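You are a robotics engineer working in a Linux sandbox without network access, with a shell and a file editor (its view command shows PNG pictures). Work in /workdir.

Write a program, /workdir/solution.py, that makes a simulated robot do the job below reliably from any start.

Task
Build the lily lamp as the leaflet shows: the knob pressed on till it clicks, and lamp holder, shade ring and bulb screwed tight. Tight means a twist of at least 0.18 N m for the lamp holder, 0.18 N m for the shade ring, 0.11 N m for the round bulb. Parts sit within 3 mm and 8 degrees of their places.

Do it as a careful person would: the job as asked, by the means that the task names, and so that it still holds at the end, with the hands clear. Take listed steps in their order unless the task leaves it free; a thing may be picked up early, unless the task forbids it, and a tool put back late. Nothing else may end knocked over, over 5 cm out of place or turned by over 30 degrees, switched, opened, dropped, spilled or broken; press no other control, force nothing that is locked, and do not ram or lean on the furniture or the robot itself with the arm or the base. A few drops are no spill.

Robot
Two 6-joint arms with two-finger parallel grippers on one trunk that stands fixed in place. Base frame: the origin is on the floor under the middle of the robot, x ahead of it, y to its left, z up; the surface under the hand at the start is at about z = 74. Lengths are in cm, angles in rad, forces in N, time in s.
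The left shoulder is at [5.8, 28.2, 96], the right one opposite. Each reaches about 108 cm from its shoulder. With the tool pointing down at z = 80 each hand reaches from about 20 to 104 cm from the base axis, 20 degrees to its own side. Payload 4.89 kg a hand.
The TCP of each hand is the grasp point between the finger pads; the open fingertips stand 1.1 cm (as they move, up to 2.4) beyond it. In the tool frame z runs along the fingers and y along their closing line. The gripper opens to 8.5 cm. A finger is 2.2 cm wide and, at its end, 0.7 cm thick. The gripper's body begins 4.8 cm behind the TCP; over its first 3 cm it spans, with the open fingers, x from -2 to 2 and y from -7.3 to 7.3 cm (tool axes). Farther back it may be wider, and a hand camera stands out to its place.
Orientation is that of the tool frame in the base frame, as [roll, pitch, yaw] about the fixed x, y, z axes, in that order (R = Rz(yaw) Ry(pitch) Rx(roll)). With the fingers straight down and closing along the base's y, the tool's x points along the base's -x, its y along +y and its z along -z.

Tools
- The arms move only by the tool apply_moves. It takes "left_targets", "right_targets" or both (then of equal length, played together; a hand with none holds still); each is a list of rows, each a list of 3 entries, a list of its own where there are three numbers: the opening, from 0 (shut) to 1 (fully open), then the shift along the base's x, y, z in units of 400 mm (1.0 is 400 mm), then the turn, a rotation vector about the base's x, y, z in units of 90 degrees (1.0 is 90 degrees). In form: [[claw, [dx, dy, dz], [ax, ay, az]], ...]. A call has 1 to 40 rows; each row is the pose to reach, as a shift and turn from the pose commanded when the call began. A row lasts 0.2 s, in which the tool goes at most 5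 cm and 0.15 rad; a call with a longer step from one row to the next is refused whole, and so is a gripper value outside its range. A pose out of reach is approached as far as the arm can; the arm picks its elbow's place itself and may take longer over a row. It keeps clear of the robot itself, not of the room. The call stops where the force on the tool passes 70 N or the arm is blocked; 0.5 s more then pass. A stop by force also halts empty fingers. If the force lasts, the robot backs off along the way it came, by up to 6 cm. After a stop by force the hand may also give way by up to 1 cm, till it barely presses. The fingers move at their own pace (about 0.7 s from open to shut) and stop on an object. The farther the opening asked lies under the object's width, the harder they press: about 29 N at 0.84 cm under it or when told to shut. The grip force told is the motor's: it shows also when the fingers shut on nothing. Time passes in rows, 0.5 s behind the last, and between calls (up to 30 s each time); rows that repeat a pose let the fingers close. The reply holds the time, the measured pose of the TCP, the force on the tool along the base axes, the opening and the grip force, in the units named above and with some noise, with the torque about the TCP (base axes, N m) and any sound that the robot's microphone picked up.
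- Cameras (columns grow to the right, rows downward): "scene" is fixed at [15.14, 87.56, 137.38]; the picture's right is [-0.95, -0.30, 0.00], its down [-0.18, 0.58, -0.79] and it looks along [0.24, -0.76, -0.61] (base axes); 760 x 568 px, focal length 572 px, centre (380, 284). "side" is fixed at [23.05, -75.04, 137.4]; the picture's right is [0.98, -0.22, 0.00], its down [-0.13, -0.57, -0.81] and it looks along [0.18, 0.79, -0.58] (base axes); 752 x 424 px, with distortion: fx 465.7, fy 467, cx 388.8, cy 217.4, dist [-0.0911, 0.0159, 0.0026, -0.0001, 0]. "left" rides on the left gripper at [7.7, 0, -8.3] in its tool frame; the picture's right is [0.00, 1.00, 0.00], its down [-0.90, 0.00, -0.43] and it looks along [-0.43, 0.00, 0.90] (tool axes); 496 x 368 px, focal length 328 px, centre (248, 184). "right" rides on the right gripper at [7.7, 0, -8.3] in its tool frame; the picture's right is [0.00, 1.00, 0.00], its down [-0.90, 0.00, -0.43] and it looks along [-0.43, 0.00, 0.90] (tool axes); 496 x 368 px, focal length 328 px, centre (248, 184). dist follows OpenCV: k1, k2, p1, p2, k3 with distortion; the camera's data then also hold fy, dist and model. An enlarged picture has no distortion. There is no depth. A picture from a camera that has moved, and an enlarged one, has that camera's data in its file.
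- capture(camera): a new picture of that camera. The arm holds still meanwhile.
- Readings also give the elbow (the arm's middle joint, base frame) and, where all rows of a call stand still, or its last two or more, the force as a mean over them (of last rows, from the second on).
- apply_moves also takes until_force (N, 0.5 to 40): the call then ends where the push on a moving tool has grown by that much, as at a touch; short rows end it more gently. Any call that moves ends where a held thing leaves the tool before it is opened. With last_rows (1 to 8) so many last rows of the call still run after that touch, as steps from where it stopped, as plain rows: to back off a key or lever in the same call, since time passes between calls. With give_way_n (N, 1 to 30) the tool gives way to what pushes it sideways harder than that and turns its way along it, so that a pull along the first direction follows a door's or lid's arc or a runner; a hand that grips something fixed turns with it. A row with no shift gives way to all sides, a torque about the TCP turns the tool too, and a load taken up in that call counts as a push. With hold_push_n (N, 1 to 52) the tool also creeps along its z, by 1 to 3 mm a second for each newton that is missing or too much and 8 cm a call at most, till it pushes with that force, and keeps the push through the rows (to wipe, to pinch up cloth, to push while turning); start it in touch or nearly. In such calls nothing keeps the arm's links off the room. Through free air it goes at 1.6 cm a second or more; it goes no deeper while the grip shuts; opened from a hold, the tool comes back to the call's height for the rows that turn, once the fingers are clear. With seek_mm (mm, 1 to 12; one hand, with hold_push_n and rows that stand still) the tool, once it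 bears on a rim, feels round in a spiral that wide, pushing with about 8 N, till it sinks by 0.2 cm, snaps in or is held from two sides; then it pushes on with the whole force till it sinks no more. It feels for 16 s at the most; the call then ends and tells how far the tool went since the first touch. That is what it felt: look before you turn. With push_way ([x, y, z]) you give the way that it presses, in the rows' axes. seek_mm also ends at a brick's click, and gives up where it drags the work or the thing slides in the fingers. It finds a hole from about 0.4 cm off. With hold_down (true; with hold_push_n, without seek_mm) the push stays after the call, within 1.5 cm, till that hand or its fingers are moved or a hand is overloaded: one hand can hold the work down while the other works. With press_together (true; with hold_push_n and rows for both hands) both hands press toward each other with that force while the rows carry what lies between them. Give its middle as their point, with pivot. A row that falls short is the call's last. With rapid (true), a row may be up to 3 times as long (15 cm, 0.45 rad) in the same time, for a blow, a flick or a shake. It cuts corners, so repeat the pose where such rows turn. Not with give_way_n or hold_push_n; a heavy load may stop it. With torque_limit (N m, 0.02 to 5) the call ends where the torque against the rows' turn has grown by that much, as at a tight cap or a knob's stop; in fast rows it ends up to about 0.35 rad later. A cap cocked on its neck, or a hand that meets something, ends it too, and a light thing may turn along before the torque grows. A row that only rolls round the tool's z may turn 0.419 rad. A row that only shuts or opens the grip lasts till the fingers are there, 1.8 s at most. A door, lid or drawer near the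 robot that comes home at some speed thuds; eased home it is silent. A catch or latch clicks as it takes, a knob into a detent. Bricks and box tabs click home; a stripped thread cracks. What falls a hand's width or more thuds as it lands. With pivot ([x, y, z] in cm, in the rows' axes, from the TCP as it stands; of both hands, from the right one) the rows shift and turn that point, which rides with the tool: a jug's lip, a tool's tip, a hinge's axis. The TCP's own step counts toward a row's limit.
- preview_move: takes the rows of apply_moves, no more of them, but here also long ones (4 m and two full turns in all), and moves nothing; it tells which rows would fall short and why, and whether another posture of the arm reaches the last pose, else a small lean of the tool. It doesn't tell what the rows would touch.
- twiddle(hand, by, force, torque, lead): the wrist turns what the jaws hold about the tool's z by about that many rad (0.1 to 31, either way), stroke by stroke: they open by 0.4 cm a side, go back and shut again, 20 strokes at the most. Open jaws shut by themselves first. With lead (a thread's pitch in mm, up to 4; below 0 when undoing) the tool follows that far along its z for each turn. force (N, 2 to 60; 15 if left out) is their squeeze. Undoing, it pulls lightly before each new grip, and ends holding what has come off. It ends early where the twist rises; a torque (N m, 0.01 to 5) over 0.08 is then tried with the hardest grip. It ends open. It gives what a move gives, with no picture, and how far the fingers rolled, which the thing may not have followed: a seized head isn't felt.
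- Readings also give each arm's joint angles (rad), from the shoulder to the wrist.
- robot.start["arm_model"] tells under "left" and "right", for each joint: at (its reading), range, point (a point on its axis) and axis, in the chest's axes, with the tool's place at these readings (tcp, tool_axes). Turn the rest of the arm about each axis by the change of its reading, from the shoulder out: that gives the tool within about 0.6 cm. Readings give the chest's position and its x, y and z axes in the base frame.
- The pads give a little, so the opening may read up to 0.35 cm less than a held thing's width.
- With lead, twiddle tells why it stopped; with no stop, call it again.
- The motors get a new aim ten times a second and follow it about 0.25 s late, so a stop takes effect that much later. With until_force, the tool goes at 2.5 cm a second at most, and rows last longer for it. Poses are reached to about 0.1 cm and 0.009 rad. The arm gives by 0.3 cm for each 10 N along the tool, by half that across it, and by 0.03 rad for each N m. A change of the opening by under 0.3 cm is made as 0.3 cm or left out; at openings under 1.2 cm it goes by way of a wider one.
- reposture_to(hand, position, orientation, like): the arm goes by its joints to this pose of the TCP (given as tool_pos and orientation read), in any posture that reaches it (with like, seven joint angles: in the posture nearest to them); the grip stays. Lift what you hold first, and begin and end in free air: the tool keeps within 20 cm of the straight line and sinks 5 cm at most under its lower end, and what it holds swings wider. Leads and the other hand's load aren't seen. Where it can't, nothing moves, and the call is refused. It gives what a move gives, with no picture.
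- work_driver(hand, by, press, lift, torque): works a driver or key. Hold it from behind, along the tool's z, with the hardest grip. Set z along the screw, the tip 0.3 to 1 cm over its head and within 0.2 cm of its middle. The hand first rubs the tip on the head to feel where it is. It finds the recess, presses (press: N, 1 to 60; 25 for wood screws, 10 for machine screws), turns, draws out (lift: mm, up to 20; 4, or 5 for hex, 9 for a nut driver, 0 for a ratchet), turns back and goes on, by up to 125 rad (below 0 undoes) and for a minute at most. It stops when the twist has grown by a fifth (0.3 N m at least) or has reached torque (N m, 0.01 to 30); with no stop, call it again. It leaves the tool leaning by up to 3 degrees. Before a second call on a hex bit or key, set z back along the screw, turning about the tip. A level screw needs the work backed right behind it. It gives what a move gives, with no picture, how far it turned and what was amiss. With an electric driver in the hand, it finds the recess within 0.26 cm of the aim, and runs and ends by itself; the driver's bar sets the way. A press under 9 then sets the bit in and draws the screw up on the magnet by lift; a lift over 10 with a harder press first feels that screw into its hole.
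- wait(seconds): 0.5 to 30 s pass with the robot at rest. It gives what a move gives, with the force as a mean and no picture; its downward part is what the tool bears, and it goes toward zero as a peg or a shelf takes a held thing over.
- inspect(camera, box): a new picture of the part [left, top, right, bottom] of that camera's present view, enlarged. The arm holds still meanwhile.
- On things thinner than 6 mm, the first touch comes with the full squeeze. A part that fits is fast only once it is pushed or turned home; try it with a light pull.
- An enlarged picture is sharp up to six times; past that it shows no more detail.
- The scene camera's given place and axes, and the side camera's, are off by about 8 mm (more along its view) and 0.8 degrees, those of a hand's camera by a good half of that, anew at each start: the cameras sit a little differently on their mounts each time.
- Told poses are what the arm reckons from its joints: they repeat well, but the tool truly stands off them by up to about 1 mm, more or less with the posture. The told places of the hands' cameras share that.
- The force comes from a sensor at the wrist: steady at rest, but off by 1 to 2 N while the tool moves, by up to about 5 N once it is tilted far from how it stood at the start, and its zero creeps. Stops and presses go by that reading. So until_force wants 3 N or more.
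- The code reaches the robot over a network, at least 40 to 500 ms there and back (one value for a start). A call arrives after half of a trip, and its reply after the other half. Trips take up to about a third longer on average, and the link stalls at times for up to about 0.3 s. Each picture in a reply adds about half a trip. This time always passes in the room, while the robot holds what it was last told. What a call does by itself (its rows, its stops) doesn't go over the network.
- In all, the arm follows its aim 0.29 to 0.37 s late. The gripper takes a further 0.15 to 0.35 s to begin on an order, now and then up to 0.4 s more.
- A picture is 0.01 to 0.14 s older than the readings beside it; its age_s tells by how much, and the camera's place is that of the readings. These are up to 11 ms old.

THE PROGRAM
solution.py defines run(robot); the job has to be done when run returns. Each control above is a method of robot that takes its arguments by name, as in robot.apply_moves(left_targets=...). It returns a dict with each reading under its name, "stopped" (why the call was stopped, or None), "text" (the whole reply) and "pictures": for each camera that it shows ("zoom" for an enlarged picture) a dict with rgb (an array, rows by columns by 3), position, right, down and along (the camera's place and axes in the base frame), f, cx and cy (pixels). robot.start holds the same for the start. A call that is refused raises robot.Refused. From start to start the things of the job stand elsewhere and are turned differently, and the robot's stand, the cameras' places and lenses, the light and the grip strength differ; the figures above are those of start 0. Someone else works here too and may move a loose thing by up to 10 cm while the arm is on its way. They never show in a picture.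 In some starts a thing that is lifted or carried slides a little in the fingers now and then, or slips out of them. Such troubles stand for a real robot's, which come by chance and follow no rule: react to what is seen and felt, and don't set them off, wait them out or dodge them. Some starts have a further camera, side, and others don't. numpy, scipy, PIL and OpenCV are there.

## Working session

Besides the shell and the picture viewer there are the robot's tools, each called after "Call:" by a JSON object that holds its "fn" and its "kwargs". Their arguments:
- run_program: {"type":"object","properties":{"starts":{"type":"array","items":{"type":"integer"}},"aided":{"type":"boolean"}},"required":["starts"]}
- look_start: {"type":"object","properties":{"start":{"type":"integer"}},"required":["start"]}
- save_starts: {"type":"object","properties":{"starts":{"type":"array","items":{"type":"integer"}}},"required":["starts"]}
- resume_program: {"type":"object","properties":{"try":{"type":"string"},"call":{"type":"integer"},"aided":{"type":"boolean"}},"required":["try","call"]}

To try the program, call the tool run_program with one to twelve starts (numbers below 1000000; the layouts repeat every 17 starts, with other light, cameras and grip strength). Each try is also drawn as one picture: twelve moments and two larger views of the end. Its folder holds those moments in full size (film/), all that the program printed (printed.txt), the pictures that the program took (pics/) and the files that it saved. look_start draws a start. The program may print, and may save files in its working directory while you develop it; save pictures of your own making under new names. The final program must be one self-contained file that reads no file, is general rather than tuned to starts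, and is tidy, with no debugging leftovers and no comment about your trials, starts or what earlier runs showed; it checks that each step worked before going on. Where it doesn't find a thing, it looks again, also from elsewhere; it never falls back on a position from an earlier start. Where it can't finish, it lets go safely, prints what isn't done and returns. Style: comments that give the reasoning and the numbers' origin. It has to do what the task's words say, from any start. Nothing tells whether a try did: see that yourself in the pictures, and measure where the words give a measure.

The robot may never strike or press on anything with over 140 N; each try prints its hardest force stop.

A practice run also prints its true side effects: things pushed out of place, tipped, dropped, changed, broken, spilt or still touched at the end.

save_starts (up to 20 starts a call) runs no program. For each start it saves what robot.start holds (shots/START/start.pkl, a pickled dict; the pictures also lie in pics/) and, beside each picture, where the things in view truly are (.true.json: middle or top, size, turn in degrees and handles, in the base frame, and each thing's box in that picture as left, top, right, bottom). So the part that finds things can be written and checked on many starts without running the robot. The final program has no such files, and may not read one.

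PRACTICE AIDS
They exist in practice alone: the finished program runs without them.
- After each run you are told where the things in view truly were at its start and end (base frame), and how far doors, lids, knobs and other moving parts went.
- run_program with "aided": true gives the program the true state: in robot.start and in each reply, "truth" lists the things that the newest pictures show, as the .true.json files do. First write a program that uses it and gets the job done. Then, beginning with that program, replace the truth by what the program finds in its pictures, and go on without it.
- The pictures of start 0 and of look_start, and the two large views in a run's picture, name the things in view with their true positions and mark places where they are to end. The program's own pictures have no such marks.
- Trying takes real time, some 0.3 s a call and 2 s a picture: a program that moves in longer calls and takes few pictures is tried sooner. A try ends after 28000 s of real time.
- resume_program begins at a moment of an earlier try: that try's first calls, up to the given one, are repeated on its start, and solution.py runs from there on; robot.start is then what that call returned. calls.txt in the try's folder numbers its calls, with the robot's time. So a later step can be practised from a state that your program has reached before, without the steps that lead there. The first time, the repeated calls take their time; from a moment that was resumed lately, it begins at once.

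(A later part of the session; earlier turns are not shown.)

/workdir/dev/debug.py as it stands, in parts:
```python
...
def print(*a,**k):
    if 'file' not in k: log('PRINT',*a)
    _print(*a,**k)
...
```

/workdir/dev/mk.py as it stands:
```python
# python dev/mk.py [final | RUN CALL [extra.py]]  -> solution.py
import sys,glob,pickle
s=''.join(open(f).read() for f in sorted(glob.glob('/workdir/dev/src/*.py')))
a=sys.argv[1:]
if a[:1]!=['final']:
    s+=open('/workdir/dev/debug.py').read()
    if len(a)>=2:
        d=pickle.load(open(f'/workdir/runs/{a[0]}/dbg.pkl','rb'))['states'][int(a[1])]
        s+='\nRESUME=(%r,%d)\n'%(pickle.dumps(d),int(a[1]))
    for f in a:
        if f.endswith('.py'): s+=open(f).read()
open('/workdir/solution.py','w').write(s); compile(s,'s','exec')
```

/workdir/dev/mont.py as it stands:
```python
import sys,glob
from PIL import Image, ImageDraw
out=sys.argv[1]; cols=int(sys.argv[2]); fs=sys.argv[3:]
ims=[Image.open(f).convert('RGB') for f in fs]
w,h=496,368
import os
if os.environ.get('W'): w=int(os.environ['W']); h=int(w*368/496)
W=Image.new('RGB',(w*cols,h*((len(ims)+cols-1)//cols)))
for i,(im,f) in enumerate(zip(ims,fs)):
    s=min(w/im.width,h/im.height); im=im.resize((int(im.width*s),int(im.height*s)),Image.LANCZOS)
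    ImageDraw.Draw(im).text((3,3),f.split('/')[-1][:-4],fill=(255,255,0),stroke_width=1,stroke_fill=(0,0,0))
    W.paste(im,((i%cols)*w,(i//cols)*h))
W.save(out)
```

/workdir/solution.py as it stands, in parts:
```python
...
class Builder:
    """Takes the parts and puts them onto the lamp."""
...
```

View /workdir/runs/028_start63/film.png

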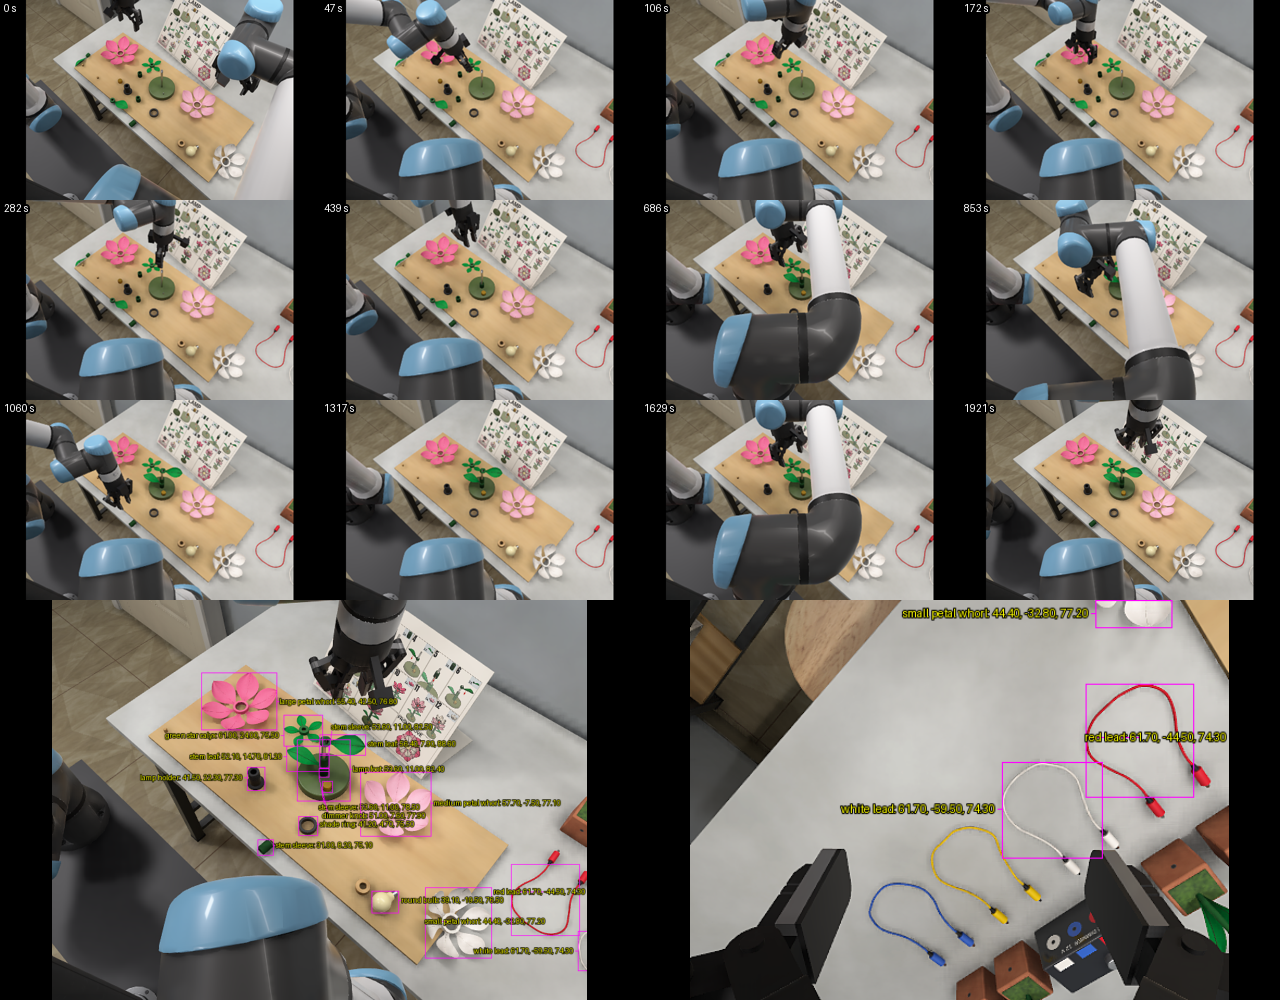

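```bash
cd /workdir; ls runs/028_start63 runs/028_start63/pics | head -30 | tr '\n' ' '; echo; sed -n '200,290p' runs/028_start63/calls.txt | cut -c1-160
```

```text
runs/028_start63: calls.txt film film.png pics printed.txt solution.py  runs/028_start63/pics: 000_left.json 000_left.png 000_right.json 000_right.png 000_scene.json 000_scene.png 000_side.json 000_side.png 004_left.json 004_left.png 008_right.json 008_right.png 013_zoom.json 013_zoom.png 016_zoom.json 016_zoom.png 019_zoom.json 019_zoom.png 022_zoom.json 022_zoom.png 025_zoom.json 
200 552.5 s apply_moves
201 554.3 s apply_moves
202 556.2 s apply_moves
203 561.4 s apply_moves
204 561.8 s inspect
205 565.5 s apply_moves
206 565.8 s inspect
207 568.2 s apply_moves
208 571.5 s apply_moves
209 571.8 s inspect
210 579.2 s apply_moves
211 581.1 s apply_moves
212 584.1 s apply_moves
213 587.4 s apply_moves
214 587.7 s inspect
215 593.0 s apply_moves
216 593.3 s inspect
217 598.6 s apply_moves
218 601.3 s inspect
219 603.6 s apply_moves
220 606.5 s apply_moves
221 608.6 s apply_moves
222 609.0 s inspect
223 614.3 s apply_moves
224 614.6 s inspect
225 619.9 s apply_moves
226 621.6 s inspect
227 623.4 s apply_moves
228 625.7 s apply_moves
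229 628.0 s apply_moves
230 633.8 s apply_moves
231 634.2 s inspect
232 639.5 s apply_moves
233 639.8 s inspect
234 645.1 s apply_moves
235 647.3 s apply_moves
236 649.2 s apply_moves
237 650.9 s apply_moves
238 652.8 s apply_moves
239 656.2 s apply_moves
240 656.5 s inspect
241 660.2 s apply_moves
242 660.5 s inspect
243 667.5 s apply_moves
244 667.8 s capture
245 670.9 s apply_moves
246 671.2 s capture
247 674.3 s apply_moves
248 674.6 s capture
249 680.3 s apply_moves
250 686.5 s apply_moves
251 686.8 s capture
252 689.9 s apply_moves
253 690.2 s capture
254 693.3 s apply_moves
255 693.6 s capture
256 700.3 s apply_moves
257 704.6 s apply_moves
258 704.9 s inspect
259 708.6 s apply_moves
260 709.0 s inspect
261 724.9 s apply_moves
262 725.2 s inspect
263 728.1 s apply_moves
264 728.4 s inspect
265 733.8 s apply_moves
266 734.1 s inspect
267 737.4 s apply_moves
268 737.7 s inspect
269 742.2 s apply_moves
270 742.5 s inspect
271 745.5 s apply_moves
272 745.8 s inspect
273 750.7 s apply_moves
274 751.0 s inspect
275 755.3 s apply_moves
276 755.6 s inspect
277 761.8 s apply_moves
278 762.1 s inspect
279 766.1 s apply_moves
280 766.4 s inspect
281 772.5 s apply_moves
282 772.9 s inspect
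283 776.2 s apply_moves
284 776.5 s inspect
285 783.5 s apply_moves
286 789.1 s apply_moves
287 789.4 s inspect
288 792.3 s apply_moves
289 792.6 s inspect
290 797.7 s apply_moves
```

```bash
cd /workdir/runs/028_start63/pics; W=496 python /workdir/dev/mont.py /workdir/v/a.png 3 218_zoom.png 222_zoom.png 224_zoom.png 226_zoom.png 231_zoom.png 233_zoom.png 240_zoom.png 242_zoom.png 258_zoom.png
```

```text
Traceback (most recent call last):
  File "/workdir/dev/mont.py", line 4, in <module>
    ims=[Image.open(f).convert('RGB') for f in fs]
         ~~~~~~~~~~^^^
FileNotFoundError: [Errno 2] No such file or directory: '218_zoom.png'
```

View /workdir/v/a.png

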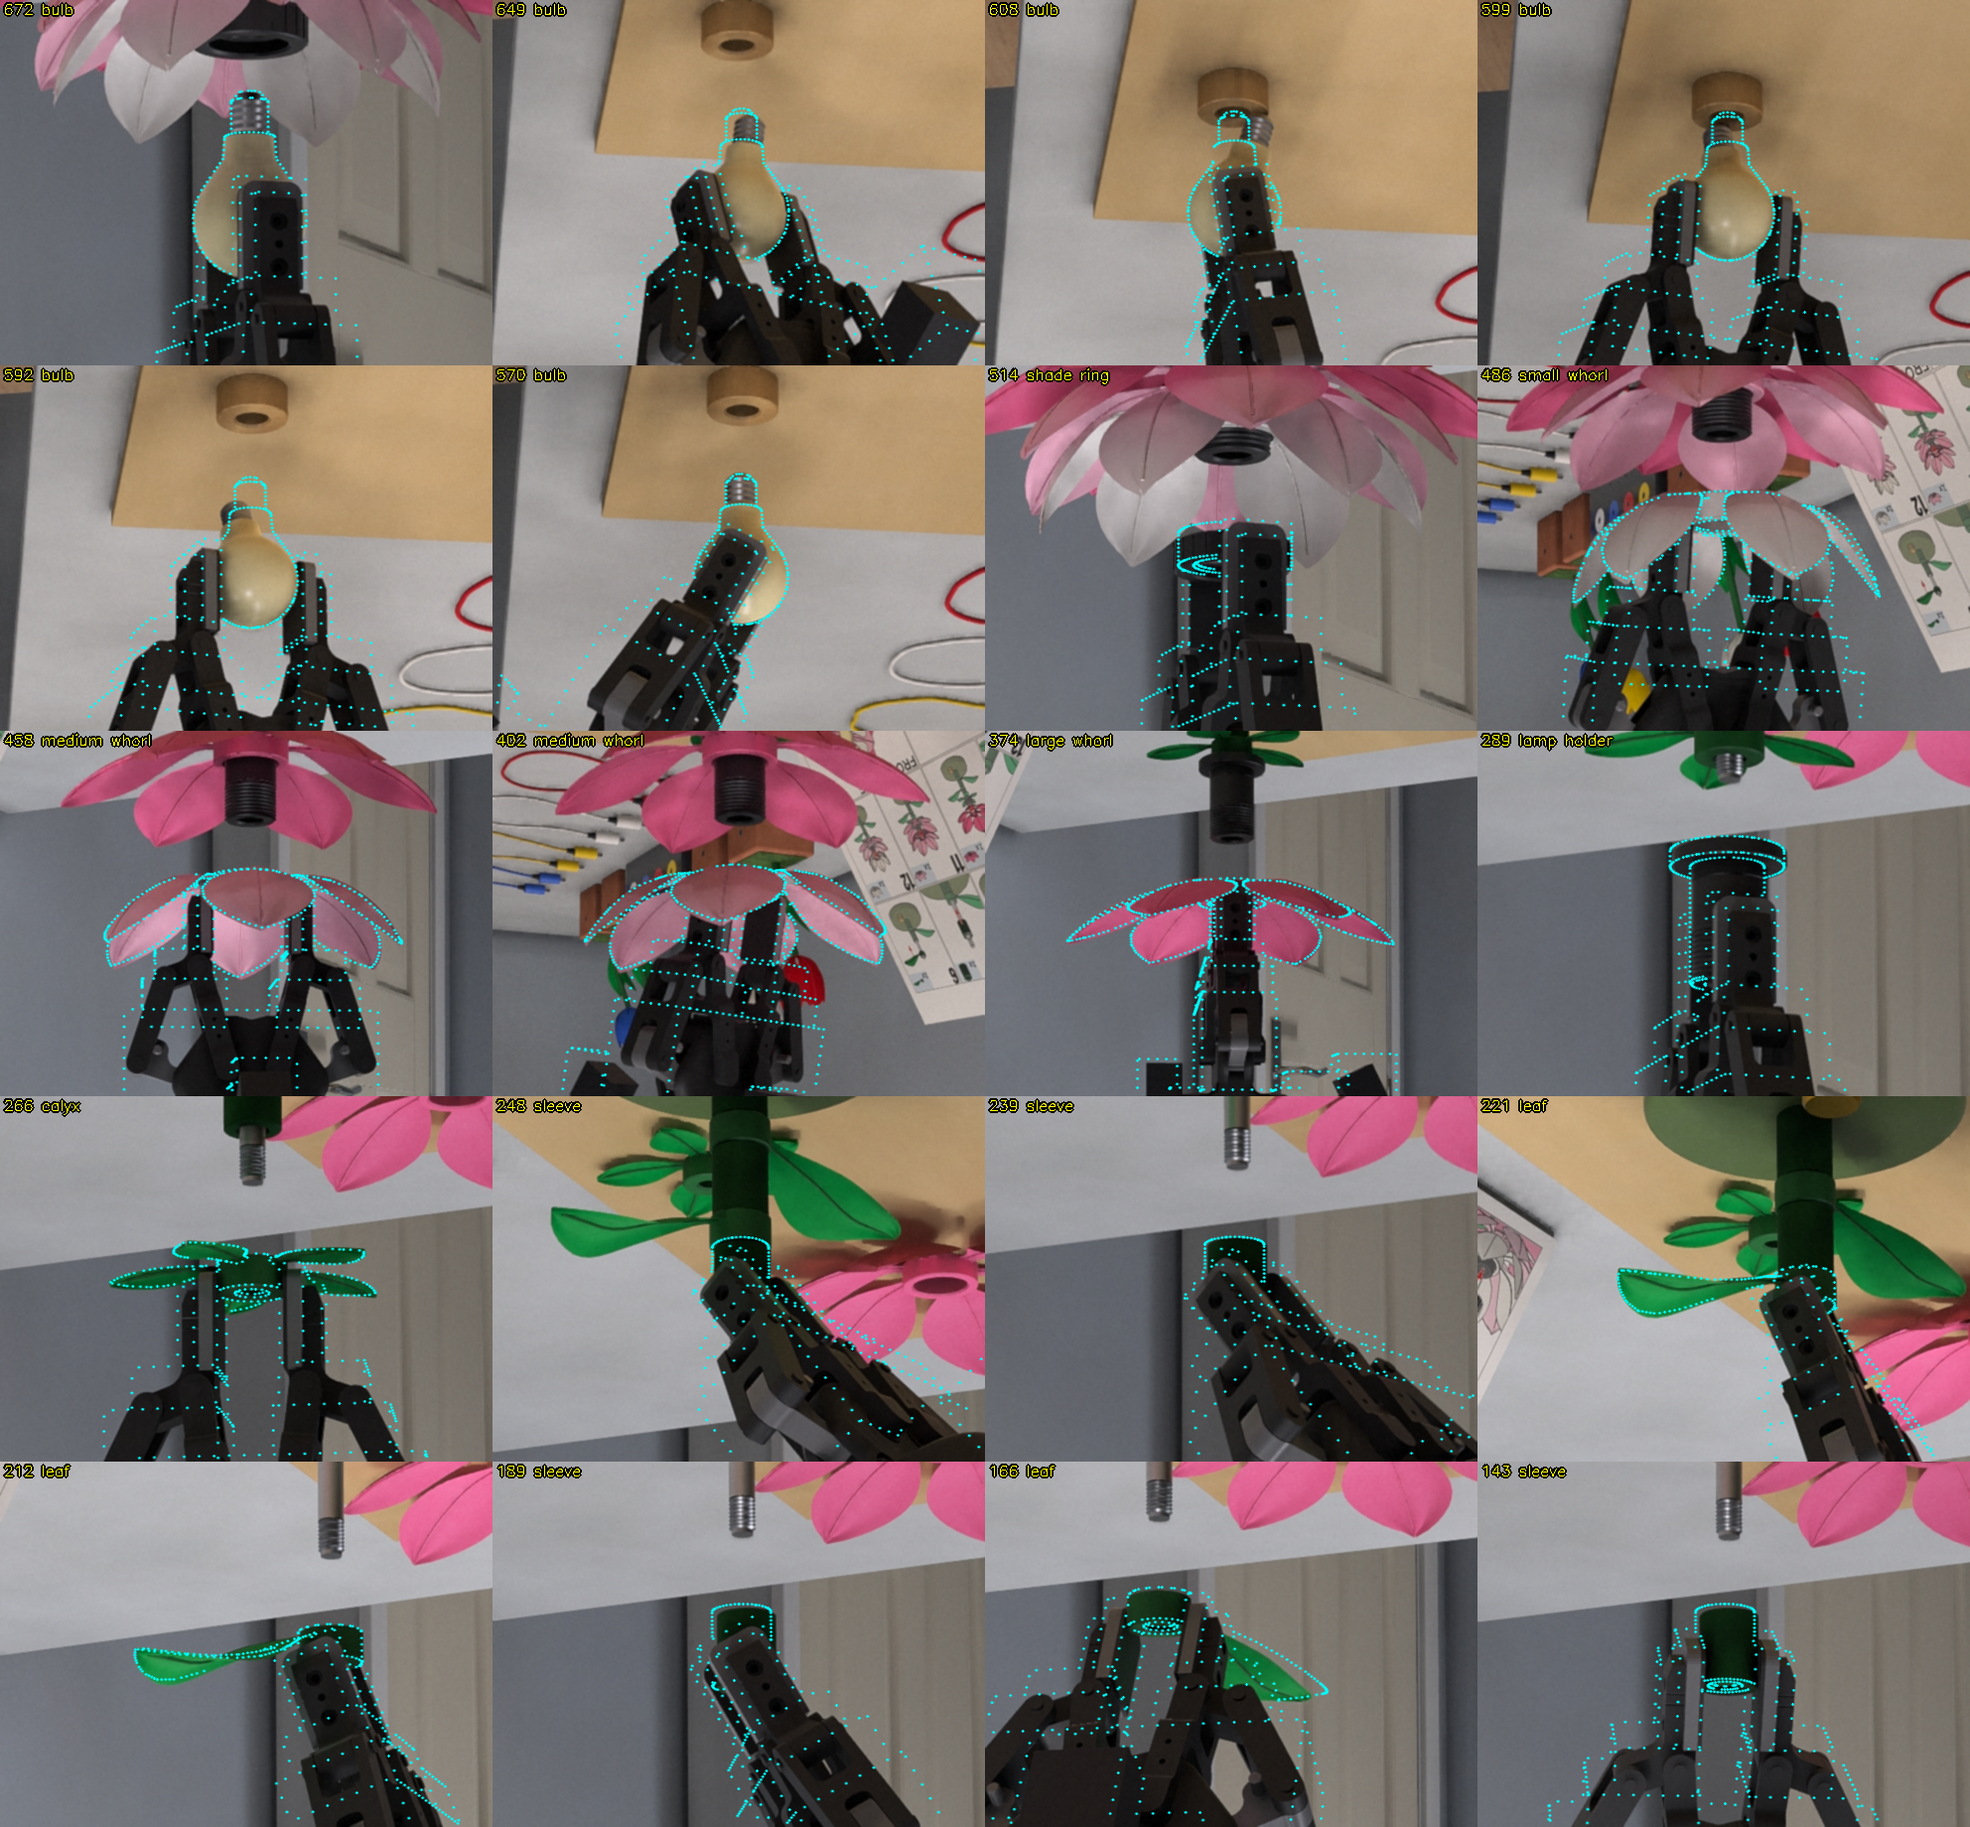

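```bash
cd /workdir/runs/028_start63/pics; F=$(ls *.png | awk -F_ '$1>=215 && $1<=243'); echo $F; W=440 python /workdir/dev/mont.py /workdir/v/a.png 3 $F
```

```text
223_zoom.png 225_zoom.png 228_zoom.png 234_zoom.png 236_zoom.png 238_zoom.png
```

View /workdir/v/a.png

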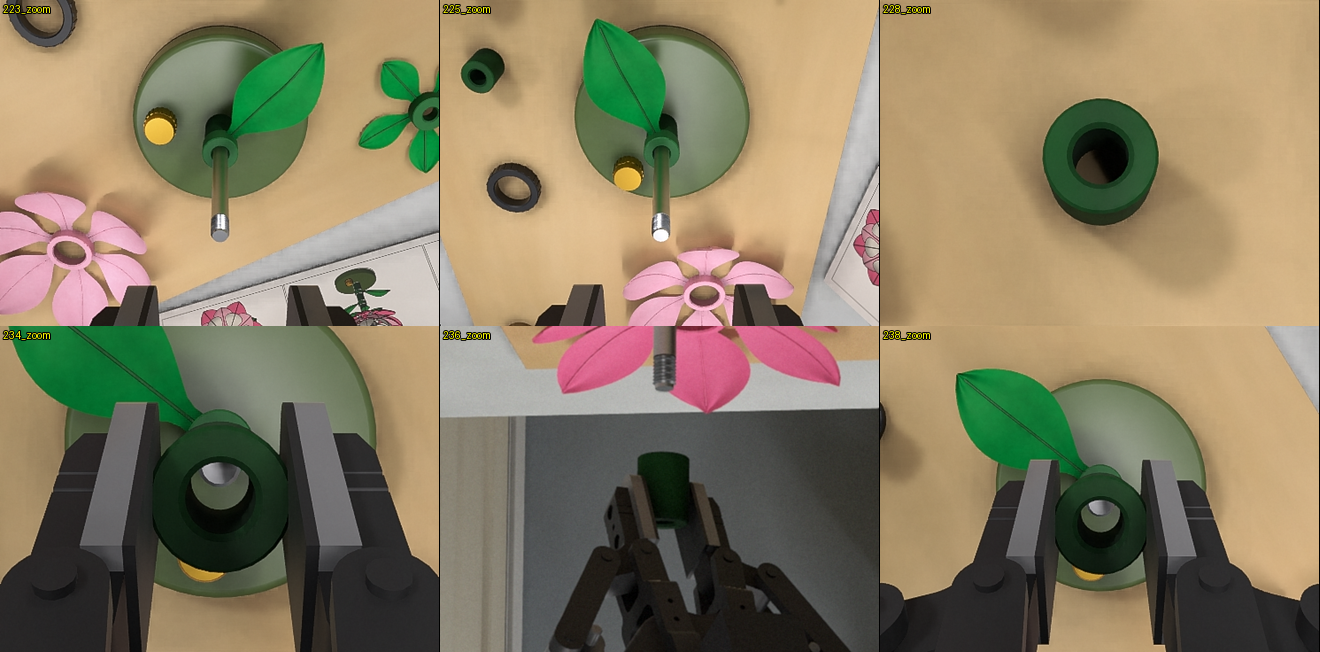

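```bash
cd /workdir/runs/028_start63/pics; F=$(ls *.png | awk -F_ '$1>=250 && $1<=282'); echo $F; W=440 python /workdir/dev/mont.py /workdir/v/a.png 3 $F
```

```text
250_zoom.png 253_zoom.png 259_zoom.png 261_zoom.png 263_zoom.png 267_zoom.png 270_zoom.png 272_zoom.png 277_zoom.png 279_zoom.png
```

View /workdir/v/a.png

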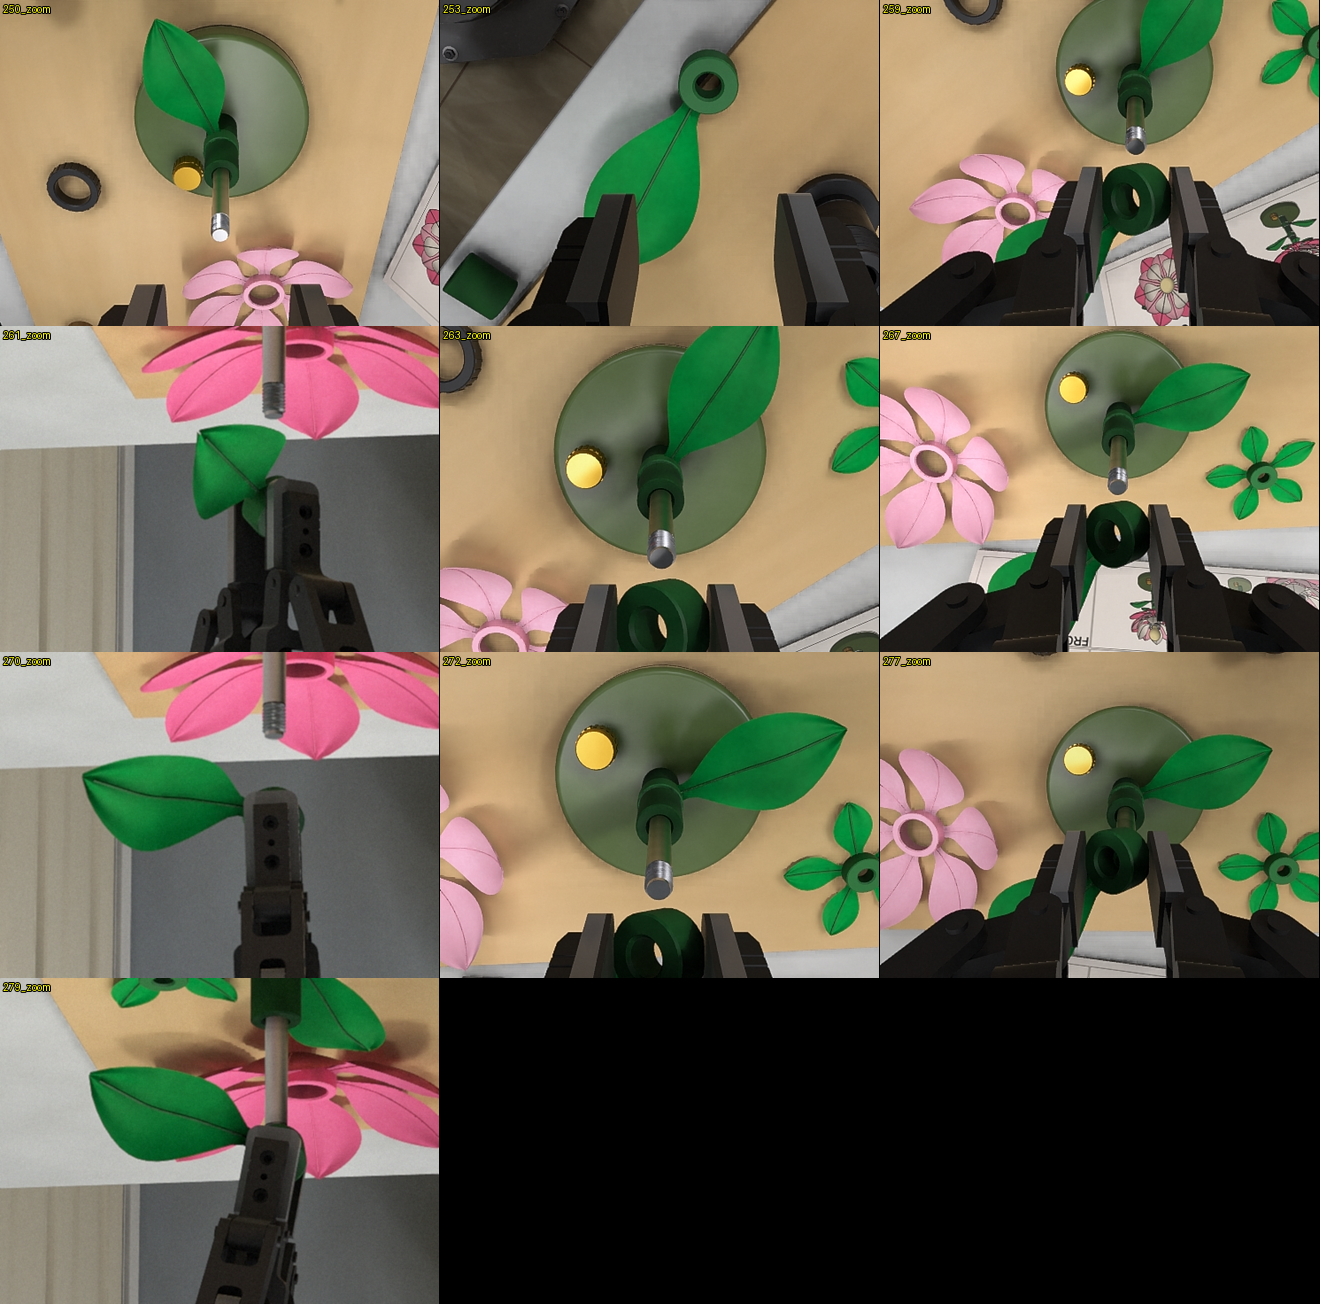

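```bash
cd /workdir; cat > dev/x_stop5.py <<'E'

_mount5=Builder.mount
def mount5(j,s):
    if len(j.bench.mounted)>=5: raise SystemError('stop')
    _mount5(j,s)
Builder.mount=mount5
ATTEMPTS=1
E
python dev/mk.py dev/x_stop5.py; tail -3 solution.py
```

```text
    _mount5(j,s)
Builder.mount=mount5
ATTEMPTS=1
```

Call:
{"fn": "run_program", "kwargs": {"starts": [63], "aided": true}}

```text
start 63: the program ran to its end; ended at 662 s after 238 calls; force stops 0; side effects: none; picture: runs/029_start63/film.png
truly, at the start (base frame, cm): lamp foot middle [53.6, 11.0, 82.4], turned -90.0 degrees; stem sleeve middle [31.0, 8.2, 75.1], turned -93.0 degrees; stem leaf middle [39.0, 54.4, 75.1], turned -167.0 degrees; stem sleeve middle [52.1, 24.5, 76.3], turned 66.0 degrees; stem leaf middle [33.6, 19.7, 76.2], turned -81.0 degrees; stem sleeve middle [41.3, 14.8, 76.3], turned -71.0 degrees; green star calyx middle [61.0, 24.0, 75.5], turned -90.0 degrees; large petal whorl middle [55.4, 42.5, 76.8], turned -90.0 degrees; medium petal whorl middle [57.7, -7.5, 77.1], turned -90.0 degrees; small petal whorl middle [44.4, -32.8, 77.2], turned 22.0 degrees; lamp holder middle [41.5, 22.3, 77.3], turned -103.0 degrees; shade ring middle [41.2, 4.7, 75.5], turned -33.0 degrees; round bulb middle [39.1, -19.5, 76.5], turned 36.0 degrees; dimmer knob middle [42.9, 29.2, 75.7], turned 27.0 degrees; lamp work board middle [50.6, 11.0, 75.2], turned -90.0 degrees; lily lamp leaflet middle [82.2, 12.6, 87.3], turned -98.0 degrees
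truly, at the end (base frame, cm): lamp foot middle [53.6, 11.0, 82.4], turned -90.0 degrees; stem sleeve middle [31.0, 8.2, 75.1], turned -93.0 degrees; stem leaf middle [52.2, 14.8, 81.2], turned 111.0 degrees; stem sleeve middle [53.6, 11.0, 78.5], turned 46.0 degrees; stem leaf middle [55.2, 7.2, 85.2], turned -67.0 degrees; stem sleeve middle [53.7, 10.9, 82.5], turned -72.0 degrees; green star calyx middle [61.0, 24.0, 75.5], turned -90.0 degrees; large petal whorl middle [55.4, 42.5, 76.8], turned -90.0 degrees; medium petal whorl middle [57.7, -7.5, 77.1], turned -90.0 degrees; small petal whorl middle [44.4, -32.8, 77.2], turned 22.0 degrees; lamp holder middle [41.5, 22.3, 77.3], turned -103.0 degrees; shade ring middle [41.2, 4.7, 75.5], turned -33.0 degrees; round bulb middle [39.1, -19.5, 76.5], turned 36.0 degrees; dimmer knob middle [51.0, 7.6, 77.9], turned -2.0 degrees; lamp work board middle [50.6, 11.0, 75.2], turned -90.0 degrees; lily lamp leaflet middle [82.2, 12.6, 87.3], turned -98.0 degrees
ile "solution.py", line 2110, in build
    self.mount(STEPS[len(bench.mounted)])
    ~~~~~~~~~~^^^^^^^^^^^^^^^^^^^^^^^^^^^
  File "solution.py", line 2253, in mount5
    if len(j.bench.mounted)>=5: raise SystemError('stop')
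                                ^^^^^^^^^^^^^^^^^^^^^^^^^
SystemError: stop
```

```bash
cd /workdir; cat > solution.py <<'E'
def run(robot):
    def show(tag, r):
        p = robot.inspect(camera="left", box=[130, 130, 366, 305])
        print(tag, r.get("left_tool_pos"), r.get("left_orientation"), r.get("left_finger_gap"), r.get("left_grasp_force"), r.get("left_contact_force"), r.get("right_finger_gap"),
              [(t["centre"], t["yaw"], t["tilt"]) for t in p["truth"] if t["name"] == "stem leaf"])
    show("start", robot.start)
    show("shut", robot.apply_moves(left_targets=[[0, [0, 0, 0], [0, 0, 0]]] * 2))
    for i in range(4):
        show("up", robot.apply_moves(left_targets=[[0, [0, 0, 0.7 / 40 * k], [0, 0, 0]] for k in (1, 2, 3)]))
E
```

```text
(no output)
```

Call:
{"fn": "resume_program", "kwargs": {"try": "028_start63", "call": 210, "aided": true}}

```text
start 63: the program ran to its end; ended at 590 s after 11 calls; force stops 0; side effects: lamp leaf is still touched; picture: runs/030_start63/film.png
truly, at the start (base frame, cm): lamp foot middle [53.6, 11.0, 82.4], turned -90.0 degrees; stem sleeve middle [31.0, 8.2, 75.1], turned -93.0 degrees; stem leaf middle [39.0, 54.4, 75.1], turned -167.0 degrees; stem sleeve middle [52.1, 24.5, 76.3], turned 66.0 degrees; stem leaf middle [33.6, 19.7, 76.2], turned -81.0 degrees; stem sleeve middle [41.3, 14.8, 76.3], turned -71.0 degrees; green star calyx middle [61.0, 24.0, 75.5], turned -90.0 degrees; large petal whorl middle [55.4, 42.5, 76.8], turned -90.0 degrees; medium petal whorl middle [57.7, -7.5, 77.1], turned -90.0 degrees; small petal whorl middle [44.4, -32.8, 77.2], turned 22.0 degrees; lamp holder middle [41.5, 22.3, 77.3], turned -103.0 degrees; shade ring middle [41.2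, 4.7, 75.5], turned -33.0 degrees; round bulb middle [39.1, -19.5, 76.5], turned 36.0 degrees; dimmer knob middle [42.9, 29.2, 75.7], turned 27.0 degrees; lamp work board middle [50.6, 11.0, 75.2], turned -90.0 degrees; lily lamp leaflet middle [82.2, 12.6, 87.3], turned -98.0 degrees
truly, at the end (base frame, cm): lamp foot middle [53.6, 11.0, 82.4], turned -90.0 degrees; stem sleeve middle [31.0, 8.2, 75.1], turned -93.0 degrees; stem leaf middle [52.1, 14.7, 81.2], turned 112.0 degrees; stem sleeve middle [53.6, 11.0, 78.5], turned 53.0 degrees; stem leaf middle [32.8, 19.6, 84.0], turned -85.0 degrees; stem sleeve middle [53.6, 10.9, 82.5], turned -73.0 degrees; green star calyx middle [61.0, 24.0, 75.5], turned -90.0 degrees; large petal whorl middle [55.4, 42.5, 76.8], turned -90.0 degrees; medium petal whorl middle [57.7, -7.5, 77.1], turned -90.0 degrees; small petal whorl middle [44.4, -32.8, 77.2], turned 22.0 degrees; lamp holder middle [41.5, 22.3, 77.3], turned -103.0 degrees; shade ring middle [41.2, 4.7, 75.5], turned -33.0 degrees; round bulb middle [39.1, -19.5, 76.5], turned 36.0 degrees; dimmer knob middle [51.0, 7.5, 77.9], turned -3.0 degrees; lamp work board middle [50.6, 10.9, 75.2], turned -90.0 degrees; white lead middle [61.7, -59.5, 74.3]
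start [32.94, 23.68, 77.52] [3.138, 0.0, 2.258] 3.12 0.2 [-0.2, 0.3, 0.0] 8.52 [([52.1, 14.7, 81.2], 112.0, 0), ([33.2, 19.6, 76.1], -76.0, 33)]
shut [32.92, 23.67, 77.57] [3.138, 0.0, 2.258] 2.56 44.1 [-0.6, -0.3, 0.9] 8.52 [([52.1, 14.7, 81.2], 112.0, 0), ([32.8, 19.6, 75.7], -85.0, 45)]
up [32.95, 23.69, 79.63] [3.136, 0.0, 2.258] 2.56 44.3 [-0.1, 0.0, -0.4] 8.52 [([52.1, 14.7, 81.2], 112.0, 0), ([32.8, 19.6, 77.7], -85.0, 45)]
up [32.87, 23.68, 81.73] [3.138, 0.0, 2.258] 2.56 44.3 [0.2, 0.2, -0.8] 8.52 [([52.1, 14.7, 81.2], 112.0, 0), ([32.8, 19.6, 79.8], -85.0, 45)]
up [32.92, 23.69, 83.82] [3.138, 0.0, 2.258] 2.56 44.1 [0.8, -0.4, -0.3] 8.52 [([52.1, 14.7, 81.2], 112.0, 0), ([32.8, 19.6, 81.9], -85.0, 45)]
up [32.92, 23.71, 85.9] [3.138, 0.0, 2.258] 2.56 44.0 [0.1, 0.2, -1.2] 8.52 [([52.1, 14.7, 81.2], 112.0, 0), ([32.8, 19.6, 84.0], -85.0, 45)]
```

```bash
cd /workdir; cat > solution.py <<'E'
import numpy as np
def run(robot):
    def show(tag, r):
        p = robot.inspect(camera="left", box=[130, 130, 366, 305])
        print(tag, r.get("left_tool_pos"), r.get("left_finger_gap"), r.get("left_contact_force"),
              [(t["centre"], t["yaw"], t["tilt"]) for t in p["truth"] if t["name"] == "stem leaf"][-1:])
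        return r
    r = show("start", robot.apply_moves(left_targets=[[3.27/8.5, [0, 0, 0], [0, 0, 0]]]))
    for z in (84, 80, 79, 78.6, 78.3, 78.0, 77.8, 77.65, 77.52):
        d = (np.array([32.94, 23.68, z]) - r["left_tool_pos"]) / 40
        r = show("down", robot.apply_moves(left_targets=[[3.27/8.5, (d * k / 4).tolist(), [0, 0, 0]] for k in (1, 2, 3, 4)]))
E
```

```text
(no output)
```

Call:
{"fn": "resume_program", "kwargs": {"try": "028_start63", "call": 209, "aided": true}}

```text
start 63: the program ran to its end; ended at 594 s after 20 calls; force stops 0; side effects: none; picture: runs/031_start63/film.png
truly, at the start (base frame, cm): lamp foot middle [53.6, 11.0, 82.4], turned -90.0 degrees; stem sleeve middle [31.0, 8.2, 75.1], turned -93.0 degrees; stem leaf middle [39.0, 54.4, 75.1], turned -167.0 degrees; stem sleeve middle [52.1, 24.5, 76.3], turned 66.0 degrees; stem leaf middle [33.6, 19.7, 76.2], turned -81.0 degrees; stem sleeve middle [41.3, 14.8, 76.3], turned -71.0 degrees; green star calyx middle [61.0, 24.0, 75.5], turned -90.0 degrees; large petal whorl middle [55.4, 42.5, 76.8], turned -90.0 degrees; medium petal whorl middle [57.7, -7.5, 77.1], turned -90.0 degrees; small petal whorl middle [44.4, -32.8, 77.2], turned 22.0 degrees; lamp holder middle [41.5, 22.3, 77.3], turned -103.0 degrees; shade ring middle [41.2, 4.7, 75.5], turned -33.0 degrees; round bulb middle [39.1, -19.5, 76.5], turned 36.0 degrees; dimmer knob middle [42.9, 29.2, 75.7], turned 27.0 degrees; lamp work board middle [50.6, 11.0, 75.2], turned -90.0 degrees; lily lamp leaflet middle [82.2, 12.6, 87.3], turned -98.0 degrees
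truly, at the end (base frame, cm): lamp foot middle [53.6, 11.0, 82.4], turned -90.0 degrees; stem sleeve middle [31.0, 8.2, 75.1], turned -93.0 degrees; stem leaf middle [52.1, 14.7, 81.2], turned 112.0 degrees; stem sleeve middle [53.6, 11.0, 78.5], turned 53.0 degrees; stem leaf middle [33.7, 19.7, 76.2], turned -80.0 degrees; stem sleeve middle [53.6, 10.9, 82.5], turned -73.0 degrees; green star calyx middle [61.0, 24.0, 75.5], turned -90.0 degrees; large petal whorl middle [55.4, 42.5, 76.8], turned -90.0 degrees; medium petal whorl middle [57.7, -7.5, 77.1], turned -90.0 degrees; small petal whorl middle [44.4, -32.8, 77.2], turned 22.0 degrees; lamp holder middle [41.5, 22.3, 77.3], turned -103.0 degrees; shade ring middle [41.2, 4.7, 75.5], turned -33.0 degrees; round bulb middle [39.1, -19.5, 76.5], turned 36.0 degrees; dimmer knob middle [51.0, 7.5, 77.9], turned -3.0 degrees; lamp work board middle [50.6, 10.9, 75.2], turned -90.0 degrees; white lead middle [61.7, -59.5, 74.3]
start [32.81, 23.75, 88.48] 3.12 [0.3, 0.1, 0.4] [([33.6, 19.7, 76.2], -81.0, 0)]
down [32.94, 23.66, 83.98] 3.12 [0.7, -0.2, 0.8] [([33.6, 19.7, 76.2], -81.0, 0)]
down [32.92, 23.71, 80.02] 3.12 [0.7, 0.3, -0.3] [([33.6, 19.7, 76.2], -81.0, 0)]
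down [32.97, 23.66, 78.99] 3.12 [0.5, 0.4, 0.0] [([33.6, 19.7, 76.2], -81.0, 0)]
down [32.98, 23.67, 78.57] 3.12 [0.5, -0.5, 0.5] [([33.6, 19.7, 76.2], -81.0, 0)]
down [32.9, 23.69, 78.39] 3.12 [0.1, -0.1, 0.5] [([33.6, 19.7, 76.2], -81.0, 0)]
down [32.95, 23.62, 77.95] 3.12 [0.4, -0.3, 0.8] [([33.6, 19.7, 76.2], -80.0, 0)]
down [32.92, 23.7, 77.77] 3.12 [-0.1, 0.4, 0.6] [([33.6, 19.7, 76.2], -80.0, 0)]
down [32.97, 23.76, 77.68] 3.12 [0.3, -0.2, 0.6] [([33.6, 19.7, 76.2], -80.0, 0)]
down [32.95, 23.64, 77.48] 3.12 [0.2, -0.2, 0.6] [([33.7, 19.7, 76.2], -80.0, 0)]
```

```bash
cd /workdir/runs/031_start63/pics; F=$(ls *zoom.png | tail -9); W=440 python /workdir/dev/mont.py /workdir/v/a.png 3 $F; grep -E "take leaf|fit take|examine leaf" /workdir/runs/029_start63/log.txt
```

```text
  53  156.7 examine leaf [39.19 54.32 76.3 ] -> [39.01 54.39 75.25] tilt 37 err [-0.02  0.01  0.18] tilt 37/35 yawerr -2.9
  77  208.8 examine leaf [33.21 19.85 75.25] -> [33.55 19.73 76.15] tilt 0 err [-0.04  0.01  0.  ] tilt 0/0 yawerr 0.4
 118  315.0     fit take worth 0.74 shift [-0.1   0.01  0.  ] turn [-0.    0.   -0.19]
 144  391.7     fit take worth 0.87 shift [0.   0.01 0.  ] turn [ 0.    0.01 -0.1 ]
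 164  448.0   take leaf left [39.01 54.39 75.25] lean 10 30 cost 1.61
 167  459.9     fit take worth 0.76 shift [ 0.04  0.04 -0.  ] turn [-0.01  0.    0.12]
 195  546.4     fit take worth 0.86 shift [-0.04  0.03  0.  ] turn [ 0.01 -0.01 -0.05]
 215  602.1   take leaf left [33.55 19.73 76.15] lean 0 0 cost 0.61
 218  608.1     fit take worth 0.83 shift [ 0.02 -0.    0.  ] turn [-0.   -0.   -0.09]
```

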